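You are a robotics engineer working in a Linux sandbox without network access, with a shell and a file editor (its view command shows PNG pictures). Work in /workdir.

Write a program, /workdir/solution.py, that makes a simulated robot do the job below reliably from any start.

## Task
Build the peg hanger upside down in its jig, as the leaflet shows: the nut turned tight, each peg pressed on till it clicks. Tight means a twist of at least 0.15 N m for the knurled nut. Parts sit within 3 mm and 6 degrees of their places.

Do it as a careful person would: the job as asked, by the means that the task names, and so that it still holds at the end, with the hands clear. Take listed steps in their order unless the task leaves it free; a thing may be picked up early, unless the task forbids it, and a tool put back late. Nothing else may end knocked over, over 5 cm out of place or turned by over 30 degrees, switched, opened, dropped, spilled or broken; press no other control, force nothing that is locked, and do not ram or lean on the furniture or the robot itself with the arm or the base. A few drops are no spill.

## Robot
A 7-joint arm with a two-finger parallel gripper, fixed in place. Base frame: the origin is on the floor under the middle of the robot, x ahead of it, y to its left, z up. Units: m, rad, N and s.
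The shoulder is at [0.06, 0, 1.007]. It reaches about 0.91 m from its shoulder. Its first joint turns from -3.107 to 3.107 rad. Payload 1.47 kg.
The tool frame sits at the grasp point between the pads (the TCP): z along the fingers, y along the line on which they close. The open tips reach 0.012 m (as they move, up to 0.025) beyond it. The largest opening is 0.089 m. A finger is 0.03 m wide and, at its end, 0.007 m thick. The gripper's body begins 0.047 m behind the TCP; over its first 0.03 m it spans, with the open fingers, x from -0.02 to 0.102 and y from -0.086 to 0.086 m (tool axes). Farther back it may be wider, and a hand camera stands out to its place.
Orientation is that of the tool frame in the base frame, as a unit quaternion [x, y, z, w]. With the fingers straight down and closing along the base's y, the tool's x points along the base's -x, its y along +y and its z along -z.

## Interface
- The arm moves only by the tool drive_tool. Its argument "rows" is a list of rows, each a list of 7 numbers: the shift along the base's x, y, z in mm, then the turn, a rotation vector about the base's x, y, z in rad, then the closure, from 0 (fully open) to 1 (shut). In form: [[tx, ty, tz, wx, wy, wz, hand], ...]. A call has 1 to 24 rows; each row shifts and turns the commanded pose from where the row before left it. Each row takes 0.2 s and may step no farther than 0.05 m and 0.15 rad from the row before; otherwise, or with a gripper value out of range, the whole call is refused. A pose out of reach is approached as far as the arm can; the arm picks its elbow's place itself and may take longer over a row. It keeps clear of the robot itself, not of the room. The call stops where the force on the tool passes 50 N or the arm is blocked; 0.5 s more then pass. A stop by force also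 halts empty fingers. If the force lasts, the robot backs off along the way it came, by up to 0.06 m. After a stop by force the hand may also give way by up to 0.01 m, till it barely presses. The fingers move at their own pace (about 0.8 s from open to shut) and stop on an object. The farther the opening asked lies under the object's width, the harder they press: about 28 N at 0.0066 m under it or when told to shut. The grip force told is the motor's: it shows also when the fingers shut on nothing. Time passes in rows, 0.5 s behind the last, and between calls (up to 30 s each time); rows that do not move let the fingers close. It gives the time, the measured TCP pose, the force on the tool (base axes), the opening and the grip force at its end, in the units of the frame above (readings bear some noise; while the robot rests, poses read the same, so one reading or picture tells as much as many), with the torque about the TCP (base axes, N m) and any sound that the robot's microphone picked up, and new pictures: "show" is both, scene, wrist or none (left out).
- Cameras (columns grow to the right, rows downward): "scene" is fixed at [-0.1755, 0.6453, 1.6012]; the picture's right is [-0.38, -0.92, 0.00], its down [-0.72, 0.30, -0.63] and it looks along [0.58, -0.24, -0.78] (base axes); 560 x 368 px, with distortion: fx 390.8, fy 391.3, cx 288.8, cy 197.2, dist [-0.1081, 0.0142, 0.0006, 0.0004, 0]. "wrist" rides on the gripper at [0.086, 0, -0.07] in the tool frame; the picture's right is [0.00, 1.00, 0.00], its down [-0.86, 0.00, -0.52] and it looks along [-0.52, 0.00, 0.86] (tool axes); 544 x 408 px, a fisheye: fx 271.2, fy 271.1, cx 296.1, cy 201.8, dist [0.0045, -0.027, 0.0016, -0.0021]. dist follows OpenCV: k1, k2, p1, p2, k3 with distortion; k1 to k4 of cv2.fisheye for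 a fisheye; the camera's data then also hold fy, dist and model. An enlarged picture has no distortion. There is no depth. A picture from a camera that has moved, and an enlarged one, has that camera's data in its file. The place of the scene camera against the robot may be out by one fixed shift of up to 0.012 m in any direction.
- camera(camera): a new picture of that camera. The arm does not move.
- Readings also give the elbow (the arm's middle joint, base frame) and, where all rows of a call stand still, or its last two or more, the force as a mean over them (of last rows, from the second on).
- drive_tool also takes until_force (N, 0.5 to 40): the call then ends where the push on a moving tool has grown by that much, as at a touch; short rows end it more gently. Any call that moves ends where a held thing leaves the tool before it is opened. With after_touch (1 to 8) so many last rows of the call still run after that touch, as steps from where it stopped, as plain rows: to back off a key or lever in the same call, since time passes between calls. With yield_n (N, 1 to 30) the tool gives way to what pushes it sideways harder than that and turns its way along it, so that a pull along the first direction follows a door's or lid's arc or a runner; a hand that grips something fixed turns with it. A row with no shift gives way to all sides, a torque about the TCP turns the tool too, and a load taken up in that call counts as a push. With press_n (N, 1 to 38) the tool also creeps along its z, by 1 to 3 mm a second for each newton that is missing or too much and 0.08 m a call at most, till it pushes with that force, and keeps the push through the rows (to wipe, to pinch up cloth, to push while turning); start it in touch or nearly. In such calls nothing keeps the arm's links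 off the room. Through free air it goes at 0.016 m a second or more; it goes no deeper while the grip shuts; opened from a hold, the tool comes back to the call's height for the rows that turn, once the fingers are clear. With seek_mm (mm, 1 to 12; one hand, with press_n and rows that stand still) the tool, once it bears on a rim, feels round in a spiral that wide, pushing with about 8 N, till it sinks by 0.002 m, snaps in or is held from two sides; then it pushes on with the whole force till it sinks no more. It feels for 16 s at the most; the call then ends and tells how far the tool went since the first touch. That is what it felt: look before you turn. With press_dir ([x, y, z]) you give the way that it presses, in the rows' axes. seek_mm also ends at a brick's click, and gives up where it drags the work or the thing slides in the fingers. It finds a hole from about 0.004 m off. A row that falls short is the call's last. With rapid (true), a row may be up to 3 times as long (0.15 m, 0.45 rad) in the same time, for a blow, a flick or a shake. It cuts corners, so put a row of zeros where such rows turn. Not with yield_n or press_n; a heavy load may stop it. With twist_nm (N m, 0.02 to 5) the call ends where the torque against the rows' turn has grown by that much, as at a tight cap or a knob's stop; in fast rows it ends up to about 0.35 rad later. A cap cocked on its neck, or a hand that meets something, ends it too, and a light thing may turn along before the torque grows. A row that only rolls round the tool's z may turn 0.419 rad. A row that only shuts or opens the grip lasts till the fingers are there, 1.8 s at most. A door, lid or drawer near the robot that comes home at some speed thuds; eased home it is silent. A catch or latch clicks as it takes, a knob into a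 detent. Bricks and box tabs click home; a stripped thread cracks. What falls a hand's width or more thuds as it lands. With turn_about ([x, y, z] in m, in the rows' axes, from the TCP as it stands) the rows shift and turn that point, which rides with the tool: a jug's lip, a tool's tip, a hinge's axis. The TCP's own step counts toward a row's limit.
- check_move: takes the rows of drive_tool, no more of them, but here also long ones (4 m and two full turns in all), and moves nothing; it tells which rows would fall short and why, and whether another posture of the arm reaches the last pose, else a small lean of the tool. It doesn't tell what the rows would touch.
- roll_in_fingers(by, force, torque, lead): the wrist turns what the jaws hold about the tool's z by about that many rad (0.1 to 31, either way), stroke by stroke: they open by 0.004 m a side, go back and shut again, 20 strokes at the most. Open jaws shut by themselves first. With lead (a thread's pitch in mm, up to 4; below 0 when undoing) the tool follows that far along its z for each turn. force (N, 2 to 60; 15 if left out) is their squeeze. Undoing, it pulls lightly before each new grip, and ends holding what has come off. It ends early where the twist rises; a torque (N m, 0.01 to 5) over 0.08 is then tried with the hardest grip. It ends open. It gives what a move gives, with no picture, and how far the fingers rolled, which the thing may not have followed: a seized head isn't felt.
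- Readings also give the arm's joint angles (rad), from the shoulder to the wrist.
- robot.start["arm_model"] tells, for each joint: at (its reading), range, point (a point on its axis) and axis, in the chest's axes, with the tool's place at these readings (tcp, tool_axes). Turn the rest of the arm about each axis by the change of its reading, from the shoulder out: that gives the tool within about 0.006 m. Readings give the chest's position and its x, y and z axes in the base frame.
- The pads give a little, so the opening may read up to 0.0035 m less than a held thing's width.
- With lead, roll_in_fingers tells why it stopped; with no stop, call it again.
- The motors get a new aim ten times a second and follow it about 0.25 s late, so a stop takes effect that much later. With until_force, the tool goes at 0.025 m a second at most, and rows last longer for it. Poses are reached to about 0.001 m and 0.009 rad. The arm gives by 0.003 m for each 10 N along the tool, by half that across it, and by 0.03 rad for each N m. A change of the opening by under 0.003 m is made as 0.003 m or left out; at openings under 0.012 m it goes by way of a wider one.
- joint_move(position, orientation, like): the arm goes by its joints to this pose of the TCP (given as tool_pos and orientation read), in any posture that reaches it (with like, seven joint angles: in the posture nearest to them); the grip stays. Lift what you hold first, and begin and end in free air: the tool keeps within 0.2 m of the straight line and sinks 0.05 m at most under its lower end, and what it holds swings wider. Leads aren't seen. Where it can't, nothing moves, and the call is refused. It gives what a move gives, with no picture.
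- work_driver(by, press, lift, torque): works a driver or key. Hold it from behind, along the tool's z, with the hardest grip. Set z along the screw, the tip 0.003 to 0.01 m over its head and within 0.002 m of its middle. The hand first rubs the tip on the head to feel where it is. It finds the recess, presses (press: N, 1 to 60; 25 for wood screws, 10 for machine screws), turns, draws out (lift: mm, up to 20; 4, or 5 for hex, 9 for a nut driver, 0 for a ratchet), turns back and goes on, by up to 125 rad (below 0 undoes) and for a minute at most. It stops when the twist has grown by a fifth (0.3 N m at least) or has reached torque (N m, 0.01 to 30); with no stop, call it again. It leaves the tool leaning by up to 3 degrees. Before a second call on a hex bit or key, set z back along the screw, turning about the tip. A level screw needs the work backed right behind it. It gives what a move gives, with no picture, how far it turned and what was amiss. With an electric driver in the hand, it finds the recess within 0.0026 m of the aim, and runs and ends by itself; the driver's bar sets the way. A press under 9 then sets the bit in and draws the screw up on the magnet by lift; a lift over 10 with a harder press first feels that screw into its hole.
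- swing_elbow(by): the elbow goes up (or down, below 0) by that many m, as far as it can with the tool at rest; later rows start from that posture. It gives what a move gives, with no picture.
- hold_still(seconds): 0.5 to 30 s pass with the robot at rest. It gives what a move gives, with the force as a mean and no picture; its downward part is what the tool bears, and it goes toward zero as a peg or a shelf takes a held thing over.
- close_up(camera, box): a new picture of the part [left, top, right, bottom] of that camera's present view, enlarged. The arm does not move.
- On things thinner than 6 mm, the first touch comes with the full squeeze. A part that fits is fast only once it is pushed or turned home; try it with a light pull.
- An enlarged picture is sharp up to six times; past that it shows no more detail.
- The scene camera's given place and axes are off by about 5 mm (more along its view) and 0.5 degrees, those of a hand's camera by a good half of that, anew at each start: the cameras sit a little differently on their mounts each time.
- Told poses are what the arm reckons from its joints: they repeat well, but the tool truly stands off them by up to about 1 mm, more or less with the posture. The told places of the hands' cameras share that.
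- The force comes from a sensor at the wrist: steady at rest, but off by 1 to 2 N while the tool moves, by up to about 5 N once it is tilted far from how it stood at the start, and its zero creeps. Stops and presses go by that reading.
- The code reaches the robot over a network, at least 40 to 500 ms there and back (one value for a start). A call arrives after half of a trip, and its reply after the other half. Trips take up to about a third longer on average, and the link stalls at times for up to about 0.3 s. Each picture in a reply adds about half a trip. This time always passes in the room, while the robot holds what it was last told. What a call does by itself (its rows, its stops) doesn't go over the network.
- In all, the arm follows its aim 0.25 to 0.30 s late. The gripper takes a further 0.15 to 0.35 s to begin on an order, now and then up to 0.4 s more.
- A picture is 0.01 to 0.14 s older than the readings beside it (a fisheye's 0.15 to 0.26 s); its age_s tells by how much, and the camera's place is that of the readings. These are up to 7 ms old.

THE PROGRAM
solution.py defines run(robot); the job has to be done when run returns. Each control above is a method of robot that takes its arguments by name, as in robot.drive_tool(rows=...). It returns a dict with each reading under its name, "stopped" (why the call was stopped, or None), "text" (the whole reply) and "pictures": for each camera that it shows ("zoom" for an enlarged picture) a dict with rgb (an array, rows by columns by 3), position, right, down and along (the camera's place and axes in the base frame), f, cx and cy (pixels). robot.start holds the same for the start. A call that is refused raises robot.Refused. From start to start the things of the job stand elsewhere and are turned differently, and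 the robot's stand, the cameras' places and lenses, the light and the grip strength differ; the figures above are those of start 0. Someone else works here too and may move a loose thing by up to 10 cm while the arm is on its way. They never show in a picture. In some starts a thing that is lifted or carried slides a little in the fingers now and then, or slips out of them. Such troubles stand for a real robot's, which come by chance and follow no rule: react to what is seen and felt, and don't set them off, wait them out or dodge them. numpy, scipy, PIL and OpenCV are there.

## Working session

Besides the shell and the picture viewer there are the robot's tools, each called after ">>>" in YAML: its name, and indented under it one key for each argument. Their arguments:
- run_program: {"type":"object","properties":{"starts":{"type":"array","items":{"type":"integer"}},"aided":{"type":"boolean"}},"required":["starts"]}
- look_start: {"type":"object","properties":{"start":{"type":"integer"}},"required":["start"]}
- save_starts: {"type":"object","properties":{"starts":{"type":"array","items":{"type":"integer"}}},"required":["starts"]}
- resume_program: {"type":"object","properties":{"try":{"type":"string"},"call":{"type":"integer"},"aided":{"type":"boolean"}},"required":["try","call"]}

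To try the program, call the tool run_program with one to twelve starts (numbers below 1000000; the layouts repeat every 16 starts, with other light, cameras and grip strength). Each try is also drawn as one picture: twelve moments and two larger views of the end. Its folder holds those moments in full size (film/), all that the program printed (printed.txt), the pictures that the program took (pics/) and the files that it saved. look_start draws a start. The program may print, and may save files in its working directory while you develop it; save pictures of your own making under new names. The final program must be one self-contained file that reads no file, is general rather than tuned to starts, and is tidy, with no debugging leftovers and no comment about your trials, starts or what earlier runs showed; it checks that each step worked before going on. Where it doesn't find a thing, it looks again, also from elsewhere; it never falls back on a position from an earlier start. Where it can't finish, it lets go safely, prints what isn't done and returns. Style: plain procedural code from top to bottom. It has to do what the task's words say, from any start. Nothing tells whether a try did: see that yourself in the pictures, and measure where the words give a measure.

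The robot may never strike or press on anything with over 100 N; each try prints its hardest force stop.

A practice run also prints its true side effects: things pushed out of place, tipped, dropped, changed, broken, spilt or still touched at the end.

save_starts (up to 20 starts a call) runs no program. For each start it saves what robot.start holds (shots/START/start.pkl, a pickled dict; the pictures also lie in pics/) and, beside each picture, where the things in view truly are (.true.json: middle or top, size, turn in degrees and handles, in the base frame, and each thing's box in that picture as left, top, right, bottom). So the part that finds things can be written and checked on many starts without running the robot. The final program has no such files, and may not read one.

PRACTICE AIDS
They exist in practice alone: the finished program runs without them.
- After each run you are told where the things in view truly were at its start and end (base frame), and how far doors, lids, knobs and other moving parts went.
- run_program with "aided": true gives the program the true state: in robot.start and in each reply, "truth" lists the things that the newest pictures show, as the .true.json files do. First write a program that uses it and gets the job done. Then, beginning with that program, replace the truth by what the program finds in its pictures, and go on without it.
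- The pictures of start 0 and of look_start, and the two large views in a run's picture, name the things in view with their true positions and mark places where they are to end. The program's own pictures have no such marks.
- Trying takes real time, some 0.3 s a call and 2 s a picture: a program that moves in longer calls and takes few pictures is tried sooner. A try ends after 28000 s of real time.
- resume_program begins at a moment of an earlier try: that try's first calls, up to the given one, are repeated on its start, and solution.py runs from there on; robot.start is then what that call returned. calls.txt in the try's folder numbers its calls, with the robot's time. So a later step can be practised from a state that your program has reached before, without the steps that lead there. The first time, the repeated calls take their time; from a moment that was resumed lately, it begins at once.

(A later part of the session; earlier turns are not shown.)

```bash
cd /workdir && cat dev/p4_job.py
```

```text
# ---------------------------------------------------------------- finding the jig and the parts

def flange_in(view, guess):
    """Where the hook's flange lies, by the place and size of its white spot."""
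    mask = (colour_mask(view, 'grey') > 0.5).astype(np.uint8)
    _, labels, stats, centres = cv2.connectedComponentsWithStats(mask)
    for T in sorted(candidates(view, 'hook', patch(guess[:3, 3], 130)), key=lambda T: norm((T - guess)[:3, 3])):
        u, v = pixels(view, T[:3, 3]).astype(int)
        spot = labels[np.clip(v, 0, len(labels) - 1), np.clip(u, 0, len(labels[0]) - 1)]
        ray = np.r_[(centres[spot] - view.centre) / view.f, 1]
        depth = 20.5 * view.f * np.sqrt(np.pi * abs(view.camera[2, :3] @ ray) / stats[spot, cv2.CC_STAT_AREA])
        place = apply(view.camera, depth * ray)
        if spot and abs(place[2] - guess[2, 3]) < 90:
            return level(place, yaw_of(guess))
    raise Setback('the hook is not to be seen')


def solve_mount(sightings):
    """The hook's pose and the wrist camera's true seat that best explain all sightings of the hook."""
    def unpack(x):
        return S.hook @ level(x[:3], x[3] / 100), pose(LENS + x[4:7], x[7:] / 100) @ pose(-LENS)

    def misfit(x):
        hook, mount = unpack(x)
        parts = [w * (apply(inv(view.tool @ mount @ view.told) @ hook, points) * planes).sum(1)
                 for view, points, planes, w in sightings]
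        return np.concatenate(parts + [x[4:7] / 30, x[7:] / 5])

    S.hook, S.mount = unpack(least_squares(misfit, np.zeros(10), loss='soft_l1', f_scale=0.3).x)


def find_jig():
    """Find the hook in its jig, and calibrate the wrist camera on it from several sides."""
    S.mount = np.eye(4)
    start = S.robot.camera(camera='scene') if S.tries else S.robot.start
    guess = raised(board_in_scene(start['pictures']['scene']), FLANGE_HEIGHT)
    out = bearing(guess[:3, 3])
    S.skyline = guess[2, 3] + 120
    travel(hand_pose(guess[:3, 3] + (0, 0, 230) - 50 * along(out), out + wrap(0.8 * S.tries, 3)), FULL_OPENING)
    S.hook = flange_in(photograph(guess[:3, 3], 150), guess)
    dbg('first hook', S.hook[:3, 3])  #DBG
    note(S.robot.swing_elbow(by=0.3))
    model, sightings = S.kit['hook'], []
    for twist, pitch, back, height in ((-0.6, 0, 60, 130), (-2.2, 0, 0, 100), (-0.8, 0.35, 0, 95),
                                       (0.6, -0.35, 30, 100), (2.0, 0, 40, 95)):
        heading = out + twist
        place = S.hook[:3, 3] + (0, 0, height) - back * along(heading)
        move(hand_pose(place, heading, pitch * along(heading + np.pi / 2)))
        view = photograph(apply(S.hook, (0, 0, 15)), 48)
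        T = S.hook
        if not sightings:
            spots = candidates(view, 'hook', patch(T[:3, 3], 30))
            T = level(spots[0][:3, 3], yaw_of(T)) if spots else T
        T, _ = snap(view, model, T, (), (8, 8, 0 if sightings else 8, 0, 0, 0), T)
        T, share = fit(view, 'hook', T, (5, 5, 10, 0.01, 0.01, 0.05), search=(2, 2, 3, 0, 0, 0))
        if share > 0.5:
            points, way = outline(view, model, T, ())
            planes, _, clear = match_edges(view, T, points, way, 0.6)
            sightings.append((view, points, planes, np.sqrt(clear * 30 / len(points))))
            solve_mount(sightings)
        elif not sightings:
            break
        dbg('hook', share, S.hook[:3, 3], np.degrees(yaw_of(S.hook)), 'mount', apply(S.mount, LENS) - LENS, Rotation.from_matrix(S.mount[:3, :3]).as_rotvec() * 100)  #DBG
    if len(sightings) < 4:
        raise Setback('the hook could not be measured')
    S.built = [('hook', S.hook)]
    S.skyline = S.hook[2, 3] + STEM_TOP + 8
    S.board = raised(S.hook, -FLANGE_HEIGHT)
    if S.board[:3, 1] @ along(out) < 0:
        S.board = S.board @ level((0, 0, 0), np.pi)         # y points to the leaflet


def survey(place, twist=0.0, fallen=False):
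    """Look down on the board round a place and bring the list of loose parts there up to date."""
    centre = np.r_[place[:2], S.board[2, 3]]
    out = bearing(centre)
    heading = out + wrap(yaw_of(S.board) + twist - out, np.pi)
    move(overhead(S.aim))
    travel(pulled_in(hand_pose(centre + (0, 0, 240) - 25 * along(heading), heading)), FULL_OPENING)
    if abs(S.swivel) > 0.6:
        note(S.robot.swing_elbow(by=0.3))
    view = photograph(centre, 185)
    found = [part for kind in PARTS for part in detect(view, forms_of(kind) if fallen else (kind,), centre, 170)]
    seen = [middle_of(*part) for part in found]
    S.loose = found + [part for part in S.loose
                       if not is_near(middle_of(*part), [centre], 130) and not is_near(middle_of(*part), seen, 15)]
    dbg('survey', [(f, *np.round(middle_of(f, T)[:2]).tolist(), round(np.degrees(yaw_of(T)))) for f, T in found])  #DBG
    S.doubt = None


def is_near(place, others, distance):
    """How many of some places lie within a distance of this one."""
    return sum(norm((place - other)[:2]) < distance for other in others)


def survey_board():
    for end in sorted(apply(S.board, [(-260, 0, 0), (260, 0, 0)]), key=lambda end: norm(end - S.tool[:3, 3])):
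        survey(end)
    S.dowels = [T[:3, 3] for form, T in S.loose if form == 'peg']


def find_loose(kind):
    """The form and pose of the loose part of a kind that is the easiest to take. Search if none is known."""
    def known():
        return [part for part in S.loose if part[0] in forms_of(kind)]

    def misses(part):
        return is_near(middle_of(*part), S.misses, 15)

    def effort(part):
        cramped = max(0, 2 - plan_grip(*part)[1])
        return 1000 * misses(part) + 1500 * (part[0] != kind) + 100 * cramped + norm(middle_of(*part) - SHOULDER)

    if S.doubt is not None:
        survey(S.doubt, fallen=kind == 'peg')
    spots = [(260, 0), (-260, 0), (0, 0), (-420, -40), (-330, 150), (330, 150), (420, -40)]
    for twist, patience in ((0.0, 2), (1.2, 4)):
        for u, v in spots:
            if not any(misses(part) < patience for part in known()):
                survey(apply(S.board, (u, v, 0)), twist, fallen=kind == 'peg')
    if not known():
        raise GiveUp(f'no loose {kind} is to be found')
    return min(known(), key=effort)


# ---------------------------------------------------------------- picking up and putting down

GRIPS = {   # where the fingertips go in the part's frame, its width there, and the opening to come with
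    'hub': ((0, 0, 17.5), 26.0, 44.0),
    'arm': ((38, -8.5, 2.5), 9.0, 24.0),
    'disc': ((0, 0, 5.0), 35.0, 54.0),
    'nut': ((0, 0, 2.5), 32.5, 50.0),
    'peg': ((0, 0, 36.0), 12.0, 30.0),
    'peg on its face': ((50, 0, 2.0), 19.0, 33.0),
    'peg on its edge': ((50, 0, 2.5), 12.0, 28.0)}


def obstacles(but=None):
    """Points on the things that the hand must keep off."""
    ring = np.vstack([circle(r, FLANGE_HEIGHT + HUB_FLOOR, 72) for r in RING_RADII])
    leaflet = [(u, LEAFLET_FOOT + 0.5 * z, z)
               for u in np.linspace(-0.5, 0.5, 24) * LEAFLET_WIDTH for z in range(0, 240, 20)]
    things = S.built + [(kind, T) for kind, T in S.loose if T is not but]
    return np.vstack([apply(S.board, ring), apply(S.board, leaflet)] + [circle(2.5, 8, 6) + at for at in S.dowels]
                     + [apply(T, S.kit[kind].points[::12]) for kind, T in things])


def clearance(hand, opening, points):
    """How near the hand comes to any of the points on its way down to a pose."""
    x, y, z = apply(inv(hand), points).T
    y, edge = np.abs(y), opening / 2
    boxes = ((-15, 15, edge - 8, edge + 7, TIP), (-15, 15, 0, edge + 14, TIP - 11),
             (-20, 20, 0, edge + 28, TIP - 34), (-20, 102, 0, 86, -47))
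    return np.min([np.maximum.reduce([x0 - x, x - x1, y0 - y, y - y1, z - z1]) for x0, x1, y0, y1, z1 in boxes])


def twist_cost(hand):
    """How far the last joint has to turn for a hand pose, and how near its ends that takes it."""
    roll = wrap(hand_angles(hand)[0] - bearing(hand[:3, 3]))
    return abs(roll - S.roll) + 0.7 * abs(roll)


def plan_grip(kind, T):
    """The hand pose to take a part with, and its room: clear of the neighbours, in reach, and upright."""
    tips, _, opening = GRIPS[kind]
    if kind == 'arm':
        chord = arm_line(tips[0] - 15) - arm_line(tips[0] + 15)
        headings = [yaw_of(T) + np.arctan2(chord[1], chord[0])]
    else:
        headings = yaw_of(T) + np.arange(0, 6.2, np.pi if 'peg' in kind else np.pi / 8)
    points, options = obstacles(T), []
    for heading, shift in product(headings, (0, 15, -13) if kind in FALLEN else (0,)):
        place = apply(T, np.add(tips, (shift, 0, 0)))
        axis = along(bearing(place) - np.pi / 2)
        if kind != 'arm':
            axis = along(heading + np.pi / 2) * np.sign(axis @ along(heading + np.pi / 2))
        for lean in np.arange(0, 0.75, 0.03):
            hand = hand_pose(place + (0, 0, 15 * np.sin(lean)), heading, lean * axis) @ pose((0, 0, -TIP))
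            if within_reach(hand):
                break
        room = clearance(hand, opening, points)
        options.append((twist_cost(hand) + 20 * lean + max(0, 8 - room) + 0.1 * abs(shift), hand, room))
    return min(options, key=lambda option: option[0])[1:]


def grasp(kind, T, hand=None):
    """Come down on a part from just above it and close the fingers on it."""
    tips, width, opening = GRIPS[kind]
    hand = plan_grip(kind, T)[0] if hand is None else hand
    dbg('   grip', kind, 'room', clearance(hand, opening, obstacles(T)), 'lean', norm(hand_angles(hand)[1]))  #DBG
    depth = S.kit[kind].points[:, 2].max() - tips[2] + 6
    while depth < 80 and clearance(hand @ pose((0, 0, -depth)), opening, obstacles(T)) < 1:
        depth += 10
    above = max(depth + 12, 0.8 * (S.aim - hand)[2, 3])
    S.closure = 1 - opening / FULL_OPENING
    move(hand @ pose((0, 0, -above)), hand @ pose((0, 0, -depth)))
    if feel((hand - S.aim)[:3, 3], 5, 4.5):
        short = norm((S.tool - hand)[:3, 3])
        move(raised(S.aim, 1.5))
        if short > 7:
            raise Setback(f'the fingers met something on the way to the {kind}')
    set_opening(0)
    dbg('   gripped', S.opening, S.reply['grasp_force'], S.force)  #DBG
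    if not width - 5 < S.opening < width + 3:
        set_opening(opening)
        raise Setback(f'the fingers did not close on the {kind}')
    held = inv(S.tool) @ T
    pinch, roll = apply(held, tips), np.arctan2(held[1, 2], -held[2, 2])
    S.kind, S.held = kind, pose(pinch * (1, 0, 1), (-roll, 0, 0)) @ pose(-pinch) @ held    # the pads square it


def take(kind, old):
    """Look at a loose part from close by, and take it."""
    middle, opening = middle_of(kind, old), GRIPS[kind][2]
    S.loose = [part for part in S.loose if part[1] is not old]
    S.misses.append(middle)
    S.doubt = middle
    look = pulled_in(plan_grip(kind, old)[0] @ pose((-35, 0, -48)))
    if clearance(look, opening, obstacles()) < 5:
        look = raised(look, 35)
    travel(look, opening)
    view = photograph(middle, {'nut': 32, 'peg': 40, 'arm': 62}.get(kind, 54))
    near = [(S.kit[form], T) for form, T in S.loose if form in PARTS and norm((T - old)[:3, 3]) < 80]
    T, share, kind = surest((*standing_fit(view, form, old, near), form)
                            for form in (FALLEN if kind in FALLEN else [kind]))
    dbg('   close look', kind, share, shows_colour(view, kind, T), change(old, T))  #DBG
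    if share < 0.62 or shows_colour(view, kind, T) < 0.4:
        raise Setback(f'the {kind} is not where it was')
    grasp(kind, T)
    S.misses.pop()
    S.doubt = None


def strain(hand):
    """How hard a hand pose is on the arm: turned far, stretched out, or leaning other than sideways."""
    inline = hand[:3, 2] @ along(bearing(hand[:3, 3]))
    return 2 * twist_cost(hand) + 0.35 * max(0, stretch(hand @ pose((0, 0, -60))) - 540) + 250 * inline ** 2


def free_place(kind, *holds):
    """The level pose on the board that leaves the most room for a part and for each hand that holds it."""
    frame = [(u, v) for u in np.linspace(-1, 1, 40) for v in (-1, 1)]
    frame = np.vstack([frame, np.fliplr(frame)]) * (np.array(BOARD_SIZE[:2]) / 2 + 40)
    beyond = [apply(S.board, np.c_[frame, np.full(len(frame), z)]) for z in (0, 40, 80)]    # things may stand there
    points, model = np.vstack([obstacles(), *beyond]), S.kit[kind]

    def merit(T):
        hands = [T @ inv(held) for held in holds]
        room = min(norm(apply(T, model.on[::2])[:, None, :2] - points[:, :2], axis=2).min(),
                   *(clearance(hand, 50, points) for hand in hands), 30)
        return room - 10 * max(0, 14 - room) - sum(map(strain, hands))

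    spots = product((-290, -255, -220, 220, 255, 290), range(-100, 81, 30), np.arange(0, 6.2, np.pi / 8))
    return max((S.board @ level((u, v, 0), yaw) @ pose(-model.middle * (1, 1, 0)) for u, v, yaw in spots), key=merit)


def put_aside(*next_holds):
    """Set the held part down on a free spot of the board. Gives its pose there."""
    T = free_place(S.kind, S.held, *next_holds)
    travel(raised(T @ inv(S.held), 20))
    feel((0, 0, -35), 4, 2)
    dbg('   put aside', S.kind, apply(inv(S.board), T[:3, 3]), change(T, S.tool @ S.held), 'hand', hand_angles(S.tool), S.reply['joint angles'])  #DBG
    S.doubt = middle_of(S.kind, T)
    let_go(48)
    return T


def stand_up():
    """Right the fallen peg in the fingers: lay it down, take it again aslant, and lean the other way."""
    form, lean = S.kind, 0.96
    corner = hand_pose(np.add(GRIPS[form][0], (-6, 0, 0)), np.pi, (0, lean, 0))
    slant = corner @ pose((15, 0, -TIP))
    T = put_aside(inv(slant))
    travel(T @ slant @ pose((0, 0, -45)), GRIPS[form][2])
    dbg('   slant', S.reply['joint angles'])  #DBG
    dbg_trouble()  #DBG
    grasp(form, T, T @ slant)
    dbg_trouble()  #DBG
    S.kind, S.held = 'peg', S.held @ FALLEN[form]


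def pick(kind):
    """Have a part of a kind in the fingers, upright."""
    for _ in range(3):
        if S.held is None:
            take(*find_loose(kind))
        if S.kind in FALLEN:
            stand_up()
        if kind != 'peg' or S.held[2, 2] < -0.92:
            return
        put_aside()
    raise Setback(f'the {kind} does not stay upright')


def measure_hold(view):
    """Measure how the part lies in the fingers: it may have sagged, or slid in some other way."""
    guess, pads = view.tool @ S.held, view.tool @ pose((0, 0, TIP - 8))
    T, share = surest(fit(view, S.kind, guess, (0.5, 0.5, 3, 0.01, 0.03, 0.02), (), search, pads)
                      for search in (None, (0, 0, 10, 0, 0, 0)))
    slid, slid_share = fit(view, S.kind, guess, (5, 0.5, 5, 0.01, 0.1, 0.05), (), (8, 0, 10, 0, 0.2, 0), pads)
    dbg('   hold', share, change(pads, T @ inv(guess) @ pads), 'slid', slid_share, change(pads, slid @ inv(guess) @ pads), 'opening', S.opening)  #DBG
    if slid_share > share + 0.05:
        T, share = slid, slid_share
    if share < 0.6:
        raise Setback(f'the {S.kind} cannot be made out in the fingers')
    S.held = inv(view.tool) @ squared_up(view, S.kind, T)


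def change(a, b):  #DBG
    return offset(inv(a) @ b) * (1, 1, 1, 57.3, 57.3, 57.3)  #DBG


def hand_for(seat):
    """The hand pose that puts the held part at a seat, or at one that is alike and suits the arm better."""
    hands = [seat @ level((0, 0, 0), yaw) @ inv(S.held) for yaw in np.arange(0, 6.2, S.kit[S.kind].period)]
    return min(hands, key=lambda hand: twist_cost(hand) - 10 * within_reach(hand @ pose((-35, 0, -25))))


def gap_to(seat):
    return (S.tool @ S.held - seat)[2, 3]


def built(*kinds):
    return [(S.kit[kind], T) for kind, T in S.built if kind in kinds]


def in_hand():
    return [(S.kit[S.kind], S.tool @ S.held)]


def set_down(seat, lead_in, force):
    """Lower the held part onto its seat, which it begins to meet `lead_in` mm above."""
    line_up(raised(hand_for(seat), lead_in + 2.5))
    feel((0, 0, -gap_to(seat) - 4), force, 1.5)
    dbg('   set_down gap', gap_to(seat), 'lateral', (S.tool @ S.held - seat)[:2, 3], 'force', S.force, S.reply['stopped'])  #DBG
    if gap_to(seat) > 2.5:
        seek(8)
        feel((0, 0, -max(gap_to(seat), 0) - 4), force, 1.5)
        dbg('   after seek gap', gap_to(seat), 'lateral', (S.tool @ S.held - seat)[:2, 3], 'force', S.force, S.reply['stopped'])  #DBG
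    if gap_to(seat) > 2.5:
        move(raised(S.aim, lead_in + 8 - gap_to(seat)), step=5)
        raise Setback(f'the {S.kind} did not go down')


def look_at(kind, seat):
    """Where a part that was just let go lies, at or near its seat."""
    for _ in range(2):
        view = photograph(apply(seat, S.kit[kind].middle * (0.7, 1, 1)), 55)
        T, share = surest(fit(view, kind, seat, (2, 2, 4, 0.05, 0.08, 0.1), built('hub', 'arm'), search)
                          for search in (None, (2, 2, 0, 0, 0, 0.12), (2, 2, 10, 0, 0.12, 0), (1, 1, 10, 0, 0, 0.2)))
        dbg('   placed', kind, share, change(seat, T))  #DBG
        if share > 0.6:
            return T
        move(raised(S.aim @ pose((-25, 0, 0)), 20))
    S.doubt = seat[:3, 3]
    raise Setback(f'the {kind} is not to be seen at its place')


def leave(seat, lead_in):
    """Let go of the part and see that it sits at its seat. If it does not, take it up again."""
    kind = S.kind
    let_go(32)
    T = look_at(kind, seat)
    ends = apply(T, S.kit[kind].on) - apply(seat, S.kit[kind].on)
    if np.abs(ends[:, 2]).max() > 3 or norm((T - seat)[:2, 3]) > 3:
        grasp(kind, T)
        move(raised(S.aim, lead_in + 8), step=5)
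        raise Setback(f'the {kind} did not sit right')
    S.built.append((kind, T))
    return T


# ---------------------------------------------------------------- the steps of the leaflet

def fit_hub():
    pick('hub')
    travel(raised(hand_for(S.hook), STEM_TOP + 14))
    measure_hold(photograph(apply(S.tool @ S.held, (0, 0, 10)), 50))
    set_down(S.hook, STEM_TOP, 7)
    T = leave(S.hook, STEM_TOP)
    S.hub = level((*T[:2, 3], S.hook[2, 3]), yaw_of(T))


def arm_seat(slot):
    """Slots are counted round the hub from the one that points most nearly at the robot."""
    first = round(wrap(bearing(S.hook[:3, 3]) + np.pi - yaw_of(S.hook)) / (np.pi / 4))
    return S.hub @ level((0, 0, HUB_FLOOR), (first + slot) * np.pi / 4) @ level((PIN_RADIUS, 0, 0), ARM_SWEEP)


def fit_arm(slot):
    pick('arm')
    travel(raised(hand_for(arm_seat(slot)), 25 + 3 * S.tries))
    view = photograph(apply(arm_seat(slot), (-10, 0, 15)), 50)
    measure_hold(view)
    hub, share = fit(view, 'hub', S.hub, (1, 1, 0.5, 0.002, 0.002, 0.05), built('arm') + in_hand(),
                     (2 + S.tries, 2 + S.tries, 0, 0, 0, 0.12))
    dbg('   hub', share, change(S.hub, hub))  #DBG
    if share < 0.6:
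        raise Setback('the slot cannot be made out')
    S.hub = level((*hub[:2, 3], S.hook[2, 3]), yaw_of(hub))
    set_down(arm_seat(slot), 12, 5)
    T = leave(arm_seat(slot), 12)
    S.arms[slot] = level((*T[:2, 3], S.hook[2, 3] + HUB_FLOOR), yaw_of(T))


def fit_disc():
    pick('disc')
    seat = raised(S.hub, HUB_FLOOR + ARM_HEIGHT)
    travel(raised(hand_for(seat), 42))
    measure_hold(photograph(apply(S.tool @ S.held, (0, 0, 5)), 50))
    set_down(seat, 17, 7)
    S.disc = leave(seat, 17)


def start_nut():
    """Set the nut on the stem's tip. Gives the seat that it is to be turned down to."""
    pick('nut')
    travel(raised(hand_for(S.hub), STEM_TOP + 14 + 3 * S.tries))
    view = photograph(apply(S.hub, (0, 0, STEM_TOP - 5)), 50)
    measure_hold(view)
    disc, share = fit(view, 'disc', S.disc, (1, 1, 0.3, 0.002, 0.002, 0.001), in_hand(), (2, 2, 0, 0, 0, 0))
    dbg('   disc', share, change(S.disc, disc), change(S.hook, disc))  #DBG
    tip = level((*(disc if share > 0.6 else S.hook)[:2, 3], S.hook[2, 3] + STEM_TOP))
    line_up(raised(hand_for(tip), 2.5))
    touched = feel((0, 0, -10), 5, 1)
    dbg('   nut touch', change(tip, S.tool @ S.held), S.force, touched)  #DBG
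    if not touched:
        raise Setback('the nut did not meet the stem')
    return raised(tip, NUT_SEAT - STEM_TOP)


def turn_nut(way):
    """Turn the nut on (1) or off (-1) until the turning stops. Gives the reason."""
    for _ in range(4):
        stopped = note(S.robot.roll_in_fingers(by=31 * way, force=20, torque=NUT_TORQUE if way > 0 else 0.5,
                                               lead=THREAD_PITCH * way))
        S.aim, S.closure = S.tool, 1 - GRIPS['nut'][2] / FULL_OPENING
        dbg('   rolled', S.reply['text'].split('chest axes')[1][50:], S.tool[:3, 3], S.roll)  #DBG
        if stopped:
            break
    return str(stopped)


def fit_nut():
    seat = start_nut()
    for _ in range(3):
        S.held = None
        tight = 'torque asked' in turn_nut(1)
        move(raised(S.aim, 35), step=15)
        T = look_at('nut', seat)
        if tight and (T - seat)[2, 3] < 3:
            S.built.append(('nut', T))
            return
        grasp('nut', T)
        if tight:                                           # it binds before it is down
            held, S.held = S.held, None
            turn_nut(-1)
            S.held, S.closure = held, 1.0
            feel((0, 0, 18), 10, 2)
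            raise Setback('the nut went on askew')
    S.held = None
    set_opening(GRIPS['nut'][2])
    raise GiveUp('the nut does not get tight')


def peg_seat(slot):
    return level(apply(S.arms[slot], (ARM_LENGTH, 0, ARM_HEIGHT)), yaw_of(S.arms[slot]) - ARM_SWEEP)


def press_on(seat, limit):
    """Press the held peg onto its stud step by step, giving way to side forces. Gives whether it is fast."""
    S.clicked, unloaded = False, S.force
    down = -2.5 * (BEND * along(bearing(seat[:3, 3])) + (0, 0, 1))
    feel((0, 0, -gap_to(seat) + 3), 3, 1.2)
    for _ in range(22):
        push = S.force - unloaded
        dbg('   press', change(seat, S.tool @ S.held)[:3], push, (S.aim - S.tool)[:3, 3], S.clicked, S.reply['torque'])  #DBG
        if push[2] > (6 if S.clicked else limit) or gap_to(seat) < -4:
            break
        nudge(down + 0.35 * push * (1, 1, 0))
    nudge((S.tool - S.aim)[:3, 3])
    dbg('   unloaded', change(seat, S.tool @ S.held)[:3], S.force - unloaded, (S.aim - S.tool)[:3, 3], S.clicked)  #DBG
    return S.clicked or (gap_to(seat) < 2.5 and feel((0, 0, 5), 4, 0.5))


def fit_peg(slot):
    pick('peg')
    travel(raised(hand_for(peg_seat(slot)), 23) @ pose((-24 - 5 * S.tries, 0, 0)))
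    view = photograph(apply(S.tool @ S.held, (0, 0, 18)), 55)
    measure_hold(view)
    arm, share = fit(view, 'arm', S.arms[slot], (1, 1, 0.7, 0.002, 0.002, 0.05), built('peg', 'disc') + in_hand(),
                     (3 + 2 * S.tries, 3 + 2 * S.tries, 0, 0, 0, 0.14), S.hub)
    dbg('   stud', share, change(S.arms[slot] @ pose((ARM_LENGTH, 0, 0)), arm @ pose((ARM_LENGTH, 0, 0))))  #DBG
    if share < 0.7:
        raise Setback('the stud cannot be made out')
    S.arms[slot] = level(arm[:3, 3], yaw_of(arm))
    seat = peg_seat(slot)
    line_up(raised(hand_for(seat), 12))
    if not press_on(seat, 40 if S.tries else 34):
        move(raised(S.aim, 16), step=4)
        raise Setback('the peg did not click')
    S.built.append(('peg', seat))
    S.skyline = seat[2, 3] + 72
    let_go(48)
    T, share = fit(photograph(apply(seat, (0, 0, 30)), 45), 'peg', seat, (1, 1, 3, 0.03, 0.03, 0.1), search=(2, 2, 6, 0, 0, 0))  #DBG
    dbg('   peg', share, change(seat, T))  #DBG


def attempt(name, step, *args):
    """Do a step. After a setback try again, now and then with a fresh grip."""
    count = len(S.built)
    for tries in range(7):
        S.tries = tries
        dbg('==', name, S.tries)  #DBG
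        try:
            if tries in (3, 5) and S.held is not None:
                put_aside()
            step(*args)
            return
        except (Setback, S.robot.Refused) as setback:
            print(f'{name}: {setback}')
            dbg('!!', name, setback)  #DBG
            dbg_trouble()  #DBG
        if len(S.built) > count:                            # the part was in place by then
            return
    raise GiveUp(f'{name} went wrong again and again')


def stand_clear():
    """Put down what is still held and lift the hand off the work."""
    try:
        if S.held is not None:
            put_aside()
        move(pulled_in(raised(S.aim, 60)))
    except (Setback, S.robot.Refused) as setback:
        print(f'standing clear: {setback}')


def run(robot):
    S.robot, S.kit = robot, make_kit()
    S.loose, S.built = [], []                               # each part as its form and its pose
    S.misses = []                                           # places where taking a part went wrong
    S.dowels, S.arms = [], {}
    S.held = None                                           # the held part's pose in the tool's frame
    S.doubt = None                                          # a place where things may not be as listed
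    S.closure, S.clicked = 0.0, False
    note(robot.start)
    S.aim = S.tool
    S.lens = inv(S.tool) @ camera_pose(robot.start['pictures']['wrist'])
    steps = [('finding the jig', find_jig), ('finding the parts', survey_board), ('hub', fit_hub)]
    steps += [(f'arm {slot + 1}', fit_arm, slot) for slot in range(8)]
    steps += [('clamp disc', fit_disc), ('nut', fit_nut)]
    steps += [(f'peg {slot + 1}', fit_peg, slot) for slot in (4, 3, 5, 2, 6, 1, 7, 0)]        # the farthest first
    if SHORT: steps = dbg_steps(steps)  #DBG
    try:
        while steps:
            attempt(*steps[0])
            del steps[0]
        print('The hanger is built.')
    except GiveUp as reason:
        print(f'Stopped, as {reason}. Not done: {", ".join(step[0] for step in steps)}.')
    stand_clear()
```

```bash
cd /workdir && cat dev/sub.py dev/lg.sh dev/t_stray.py dev/rv.py; ls runs | tail -20; grep -h "   grip " runs/012_*/log.txt | awk '{print $(NF-4), $(NF-2), $NF}' | sort -k2 -n | awk '{k=$1; if(!(k in m)){m[k]=$2}; if($3>l[k])l[k]=$3} END{for(k in m)print k, "minroom", m[k], "maxlean", l[k]}'; diff dev_012/p1_geom.py dev/p1_geom.py
```

```text
p1,p2,p3,p4=[f'/workdir/dev/{n}.py' for n in ('p1_geom','p2_see','p3_move','p4_job')]
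def sub(path, old, new):
    s=open(path).read()
    assert s.count(old)==1, (path, old, s.count(old))
    open(path,'w').write(s.replace(old,new))
def swap(path, name, new):
    """replace a whole top-level function"""
    import re
    s=open(path).read()
    m=re.search(r'^def '+name+r'\(.*?(?=^\S|\Z)(?<=\n)', s.replace('\ndef '+name+'(', '\ndef '+name+'(',1), re.S|re.M)
    i=s.index('def '+name+'(') if s.startswith('def '+name+'(') else s.index('\ndef '+name+'(')+1
    j=re.search(r'\n\n\n(?=\S)|\Z', s[i:]).start()+i
    tail=s[j:] if s[j:] else '\n'
    open(path,'w').write(s[:i]+new.strip('\n')+tail)
#!/bin/bash
grep -v 'cand \|^time_s\|^tool_pos\|^orientation\|^ft_force\|^mean force\|^torque\|^grip_width\|^grasp_force\|^joint\|^elbow\|^chest\|^stopped in row' /workdir/runs/$1/log.txt | sed 's/stopped in row \([0-9]*\): the force on the tool changed.*/TOUCH/; s/  */ /g' | cut -c1-${2:-200}
import sys; sys.path.insert(0,'/workdir/dev')
from rv import *
g={}; exec(open('/workdir/dev/p1_geom.py').read()+open('/workdir/dev/p0_dbg.py').read()+open('/workdir/dev/p2_see.py').read(),g)
S=g['S']; S.kit=g['make_kit'](); g['DBG'].quiet=2
globals().update({k:v for k,v in g.items() if k not in globals()})
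ims=[]
for arg in sys.argv[1:]:
    run,kind,ns=arg.split(':'); ns=list(map(int,ns.split(',')))
    V=[get_view(g,run,n) for n in ns[::-1]][::-1]
    if isinstance(S.loose,dict): S.loose=[(k,T) for k in PARTS for T in S.loose[k]]
    S.loose=[p for p in S.loose if p[0] in PARTS]
    if kind=='peg': S.loose=[p for p in S.loose if p[0]!='peg']+[('peg',T) for T in detect(V[0],'peg',apply(S.board,(260,0,0)),170) if any(norm((T[:3,3]-d)[:2])<6 for d in S.dowels)]
    t=time.time(); spots=stray_spots(V[0],kind)
    if not spots: print(arg,'no spots'); continue
    T,share=stray_pose(V,kind,spots[0])
    if T is None: print(arg,'none'); continue
    print(arg,'share',round(share,2),'at',apply(inv(S.board),middle_of(kind,T)).round(),'up',T[2,:3].round(2),'t',round(time.time()-t,1),'fits',[round(float(f[1]),2) for f in DBG.fits],'cost',DBG.last[1][[0,20,100]].round(2))
    for v in V[:3]:
        p,_=outline(v,S.kit[kind],T,()); uv=pixels(v,apply(T,p))
        im=draw(v.raw,[(uv,[1]*len(p))],2); c=np.clip((uv.mean(0)*2).astype(int),200,np.array(im.shape[1::-1])-200)
        ims.append(im[c[1]-200:c[1]+200,c[0]-200:c[0]+200])
sheet(ims,3,'/workdir/pics/a.png')
"""helpers to reload a run's views offline"""
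import sys,glob,pickle,json,time
import numpy as np, cv2
from PIL import Image
def load(run):
    g={}
    exec(open('/workdir/solution.py').read(),g)
    g['S'].kit=g['make_kit'](); g['DBG'].quiet=True
    return g
def zooms(run): return sorted(glob.glob(f'/workdir/runs/{run}/pics/*_zoom.png'),key=lambda f:int(f.split('/')[-1].split('_')[0]))
def fits(run):
    out=[]
    try:
        with open(f'/workdir/runs/{run}/dbg/fits.pkl','rb') as f:
            while True: out.append(pickle.load(f))
    except (EOFError,FileNotFoundError): pass
    return out
def get_view(g,run,n,state=True):
    m=pickle.load(open(f'/workdir/runs/{run}/dbg/v{n:03d}.pkl','rb'))
    rgb=np.array(Image.open(zooms(run)[n-1]).convert('RGB'))
    C=m['camera']
    v=g['view_of'](dict(rgb=rgb,f=m['f'],cx=m['centre'][0],cy=m['centre'][1],right=C[:3,0],down=C[:3,1],along=C[:3,2],position=C[:3,3]/1000))
    v.tool,v.told=m['tool'],m['told']; v.raw=rgb
    v.fingers=(g['shape'](g['finger_solids'](m['opening']),50),v.tool)
    if state:
        vars(g['S']).update(m['state'])
    return v
def draw(rgb,items,scale=1):
    im=cv2.resize(rgb,None,fx=scale,fy=scale,interpolation=cv2.INTER_CUBIC)
    for uv,ok in items:
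        for (u,v),o in zip(uv,ok):
            x,y=int(round((u+.5)*scale-.5)),int(round((v+.5)*scale-.5))
            if 0<=x<im.shape[1] and 0<=y<im.shape[0]: im[y:y+1+(scale>1),x:x+1+(scale>1)]=(0,255,0) if o else (255,0,0)
    return im
def sheet(ims,cols,out,size=None):
    h=max(i.shape[0] for i in ims); w=max(i.shape[1] for i in ims)
    W=np.zeros((h*((len(ims)+cols-1)//cols),w*cols,3),np.uint8)
    for k,i in enumerate(ims): W[k//cols*h:k//cols*h+i.shape[0],k%cols*w:k%cols*w+i.shape[1]]=i
    if size: W=cv2.resize(W,None,fx=size/w,fy=size/w,interpolation=cv2.INTER_AREA)
    Image.fromarray(W).save(out)
if __name__=='__main__':
    # rv.py run cols mode n1 n2 ...   (mode: f = with fits, p = plain; cN = call number)
    run,cols,mode=sys.argv[1],int(sys.argv[2]),sys.argv[3]
    F=fits(run); Z=zooms(run); ims=[]
    for a in sys.argv[4:]:
        n=int(a) if int(a)>0 else len(Z)+1+int(a)
        rgb=np.array(Image.open(Z[n-1]).convert('RGB'))
        im=draw(rgb,[(f['uv'],f['ok']) for f in F if f['n']==n] if mode[0]=='f' else [],2 if '2' in mode else 1)
        im=np.ascontiguousarray(im)
        cv2.putText(im,f"{n} {Z[n-1].split('/')[-1]} "+' '.join(f"{f['kind']}{f['share']:.2f}" for f in F if f['n']==n)[:60],(3,12),0,.42,(255,255,0))
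        ims.append(im)
    sheet(ims,cols,'/workdir/pics/a.png',400 if 's' in mode else None)
011_start36
011_start37
011_start39
011_start41
011_start42
011_start44
011_start45
011_start46
012_start52
012_start53
012_start54
012_start55
012_start56
012_start57
012_start58
012_start59
012_start60
012_start61
012_start62
012_start63
nut minroom 8.66 maxlean 
arm minroom 2.86 maxlean 0.15
hub minroom 9.07 maxlean 
disc minroom 36.01 maxlean 0.12
peg minroom 18.14 maxlean 
250,258d249
< FALLEN = {  # a peg's pose in the level frame of one that has fallen over, with its tip toward x
<     'peg on its face': pose((0, 0, 6.85), (0, np.pi / 2 + 0.013, 0)) @ level((0, 0, 0), np.pi / 2),
<     'peg on its edge': pose((0, 0, 12.6), (0, np.pi / 2 + 0.086, 0))}
< 
< 
< def forms_of(kind):
<     return (kind, *FALLEN) if kind == 'peg' else (kind,)
< 
< 
272,274d262
<     for kind, T in FALLEN.items():
<         solids, colour, on, off, _ = table['peg']
<         table[kind] = ([apply(T, solid) for solid in solids], colour, apply(T, on), apply(T, off), 2 * np.pi)
```

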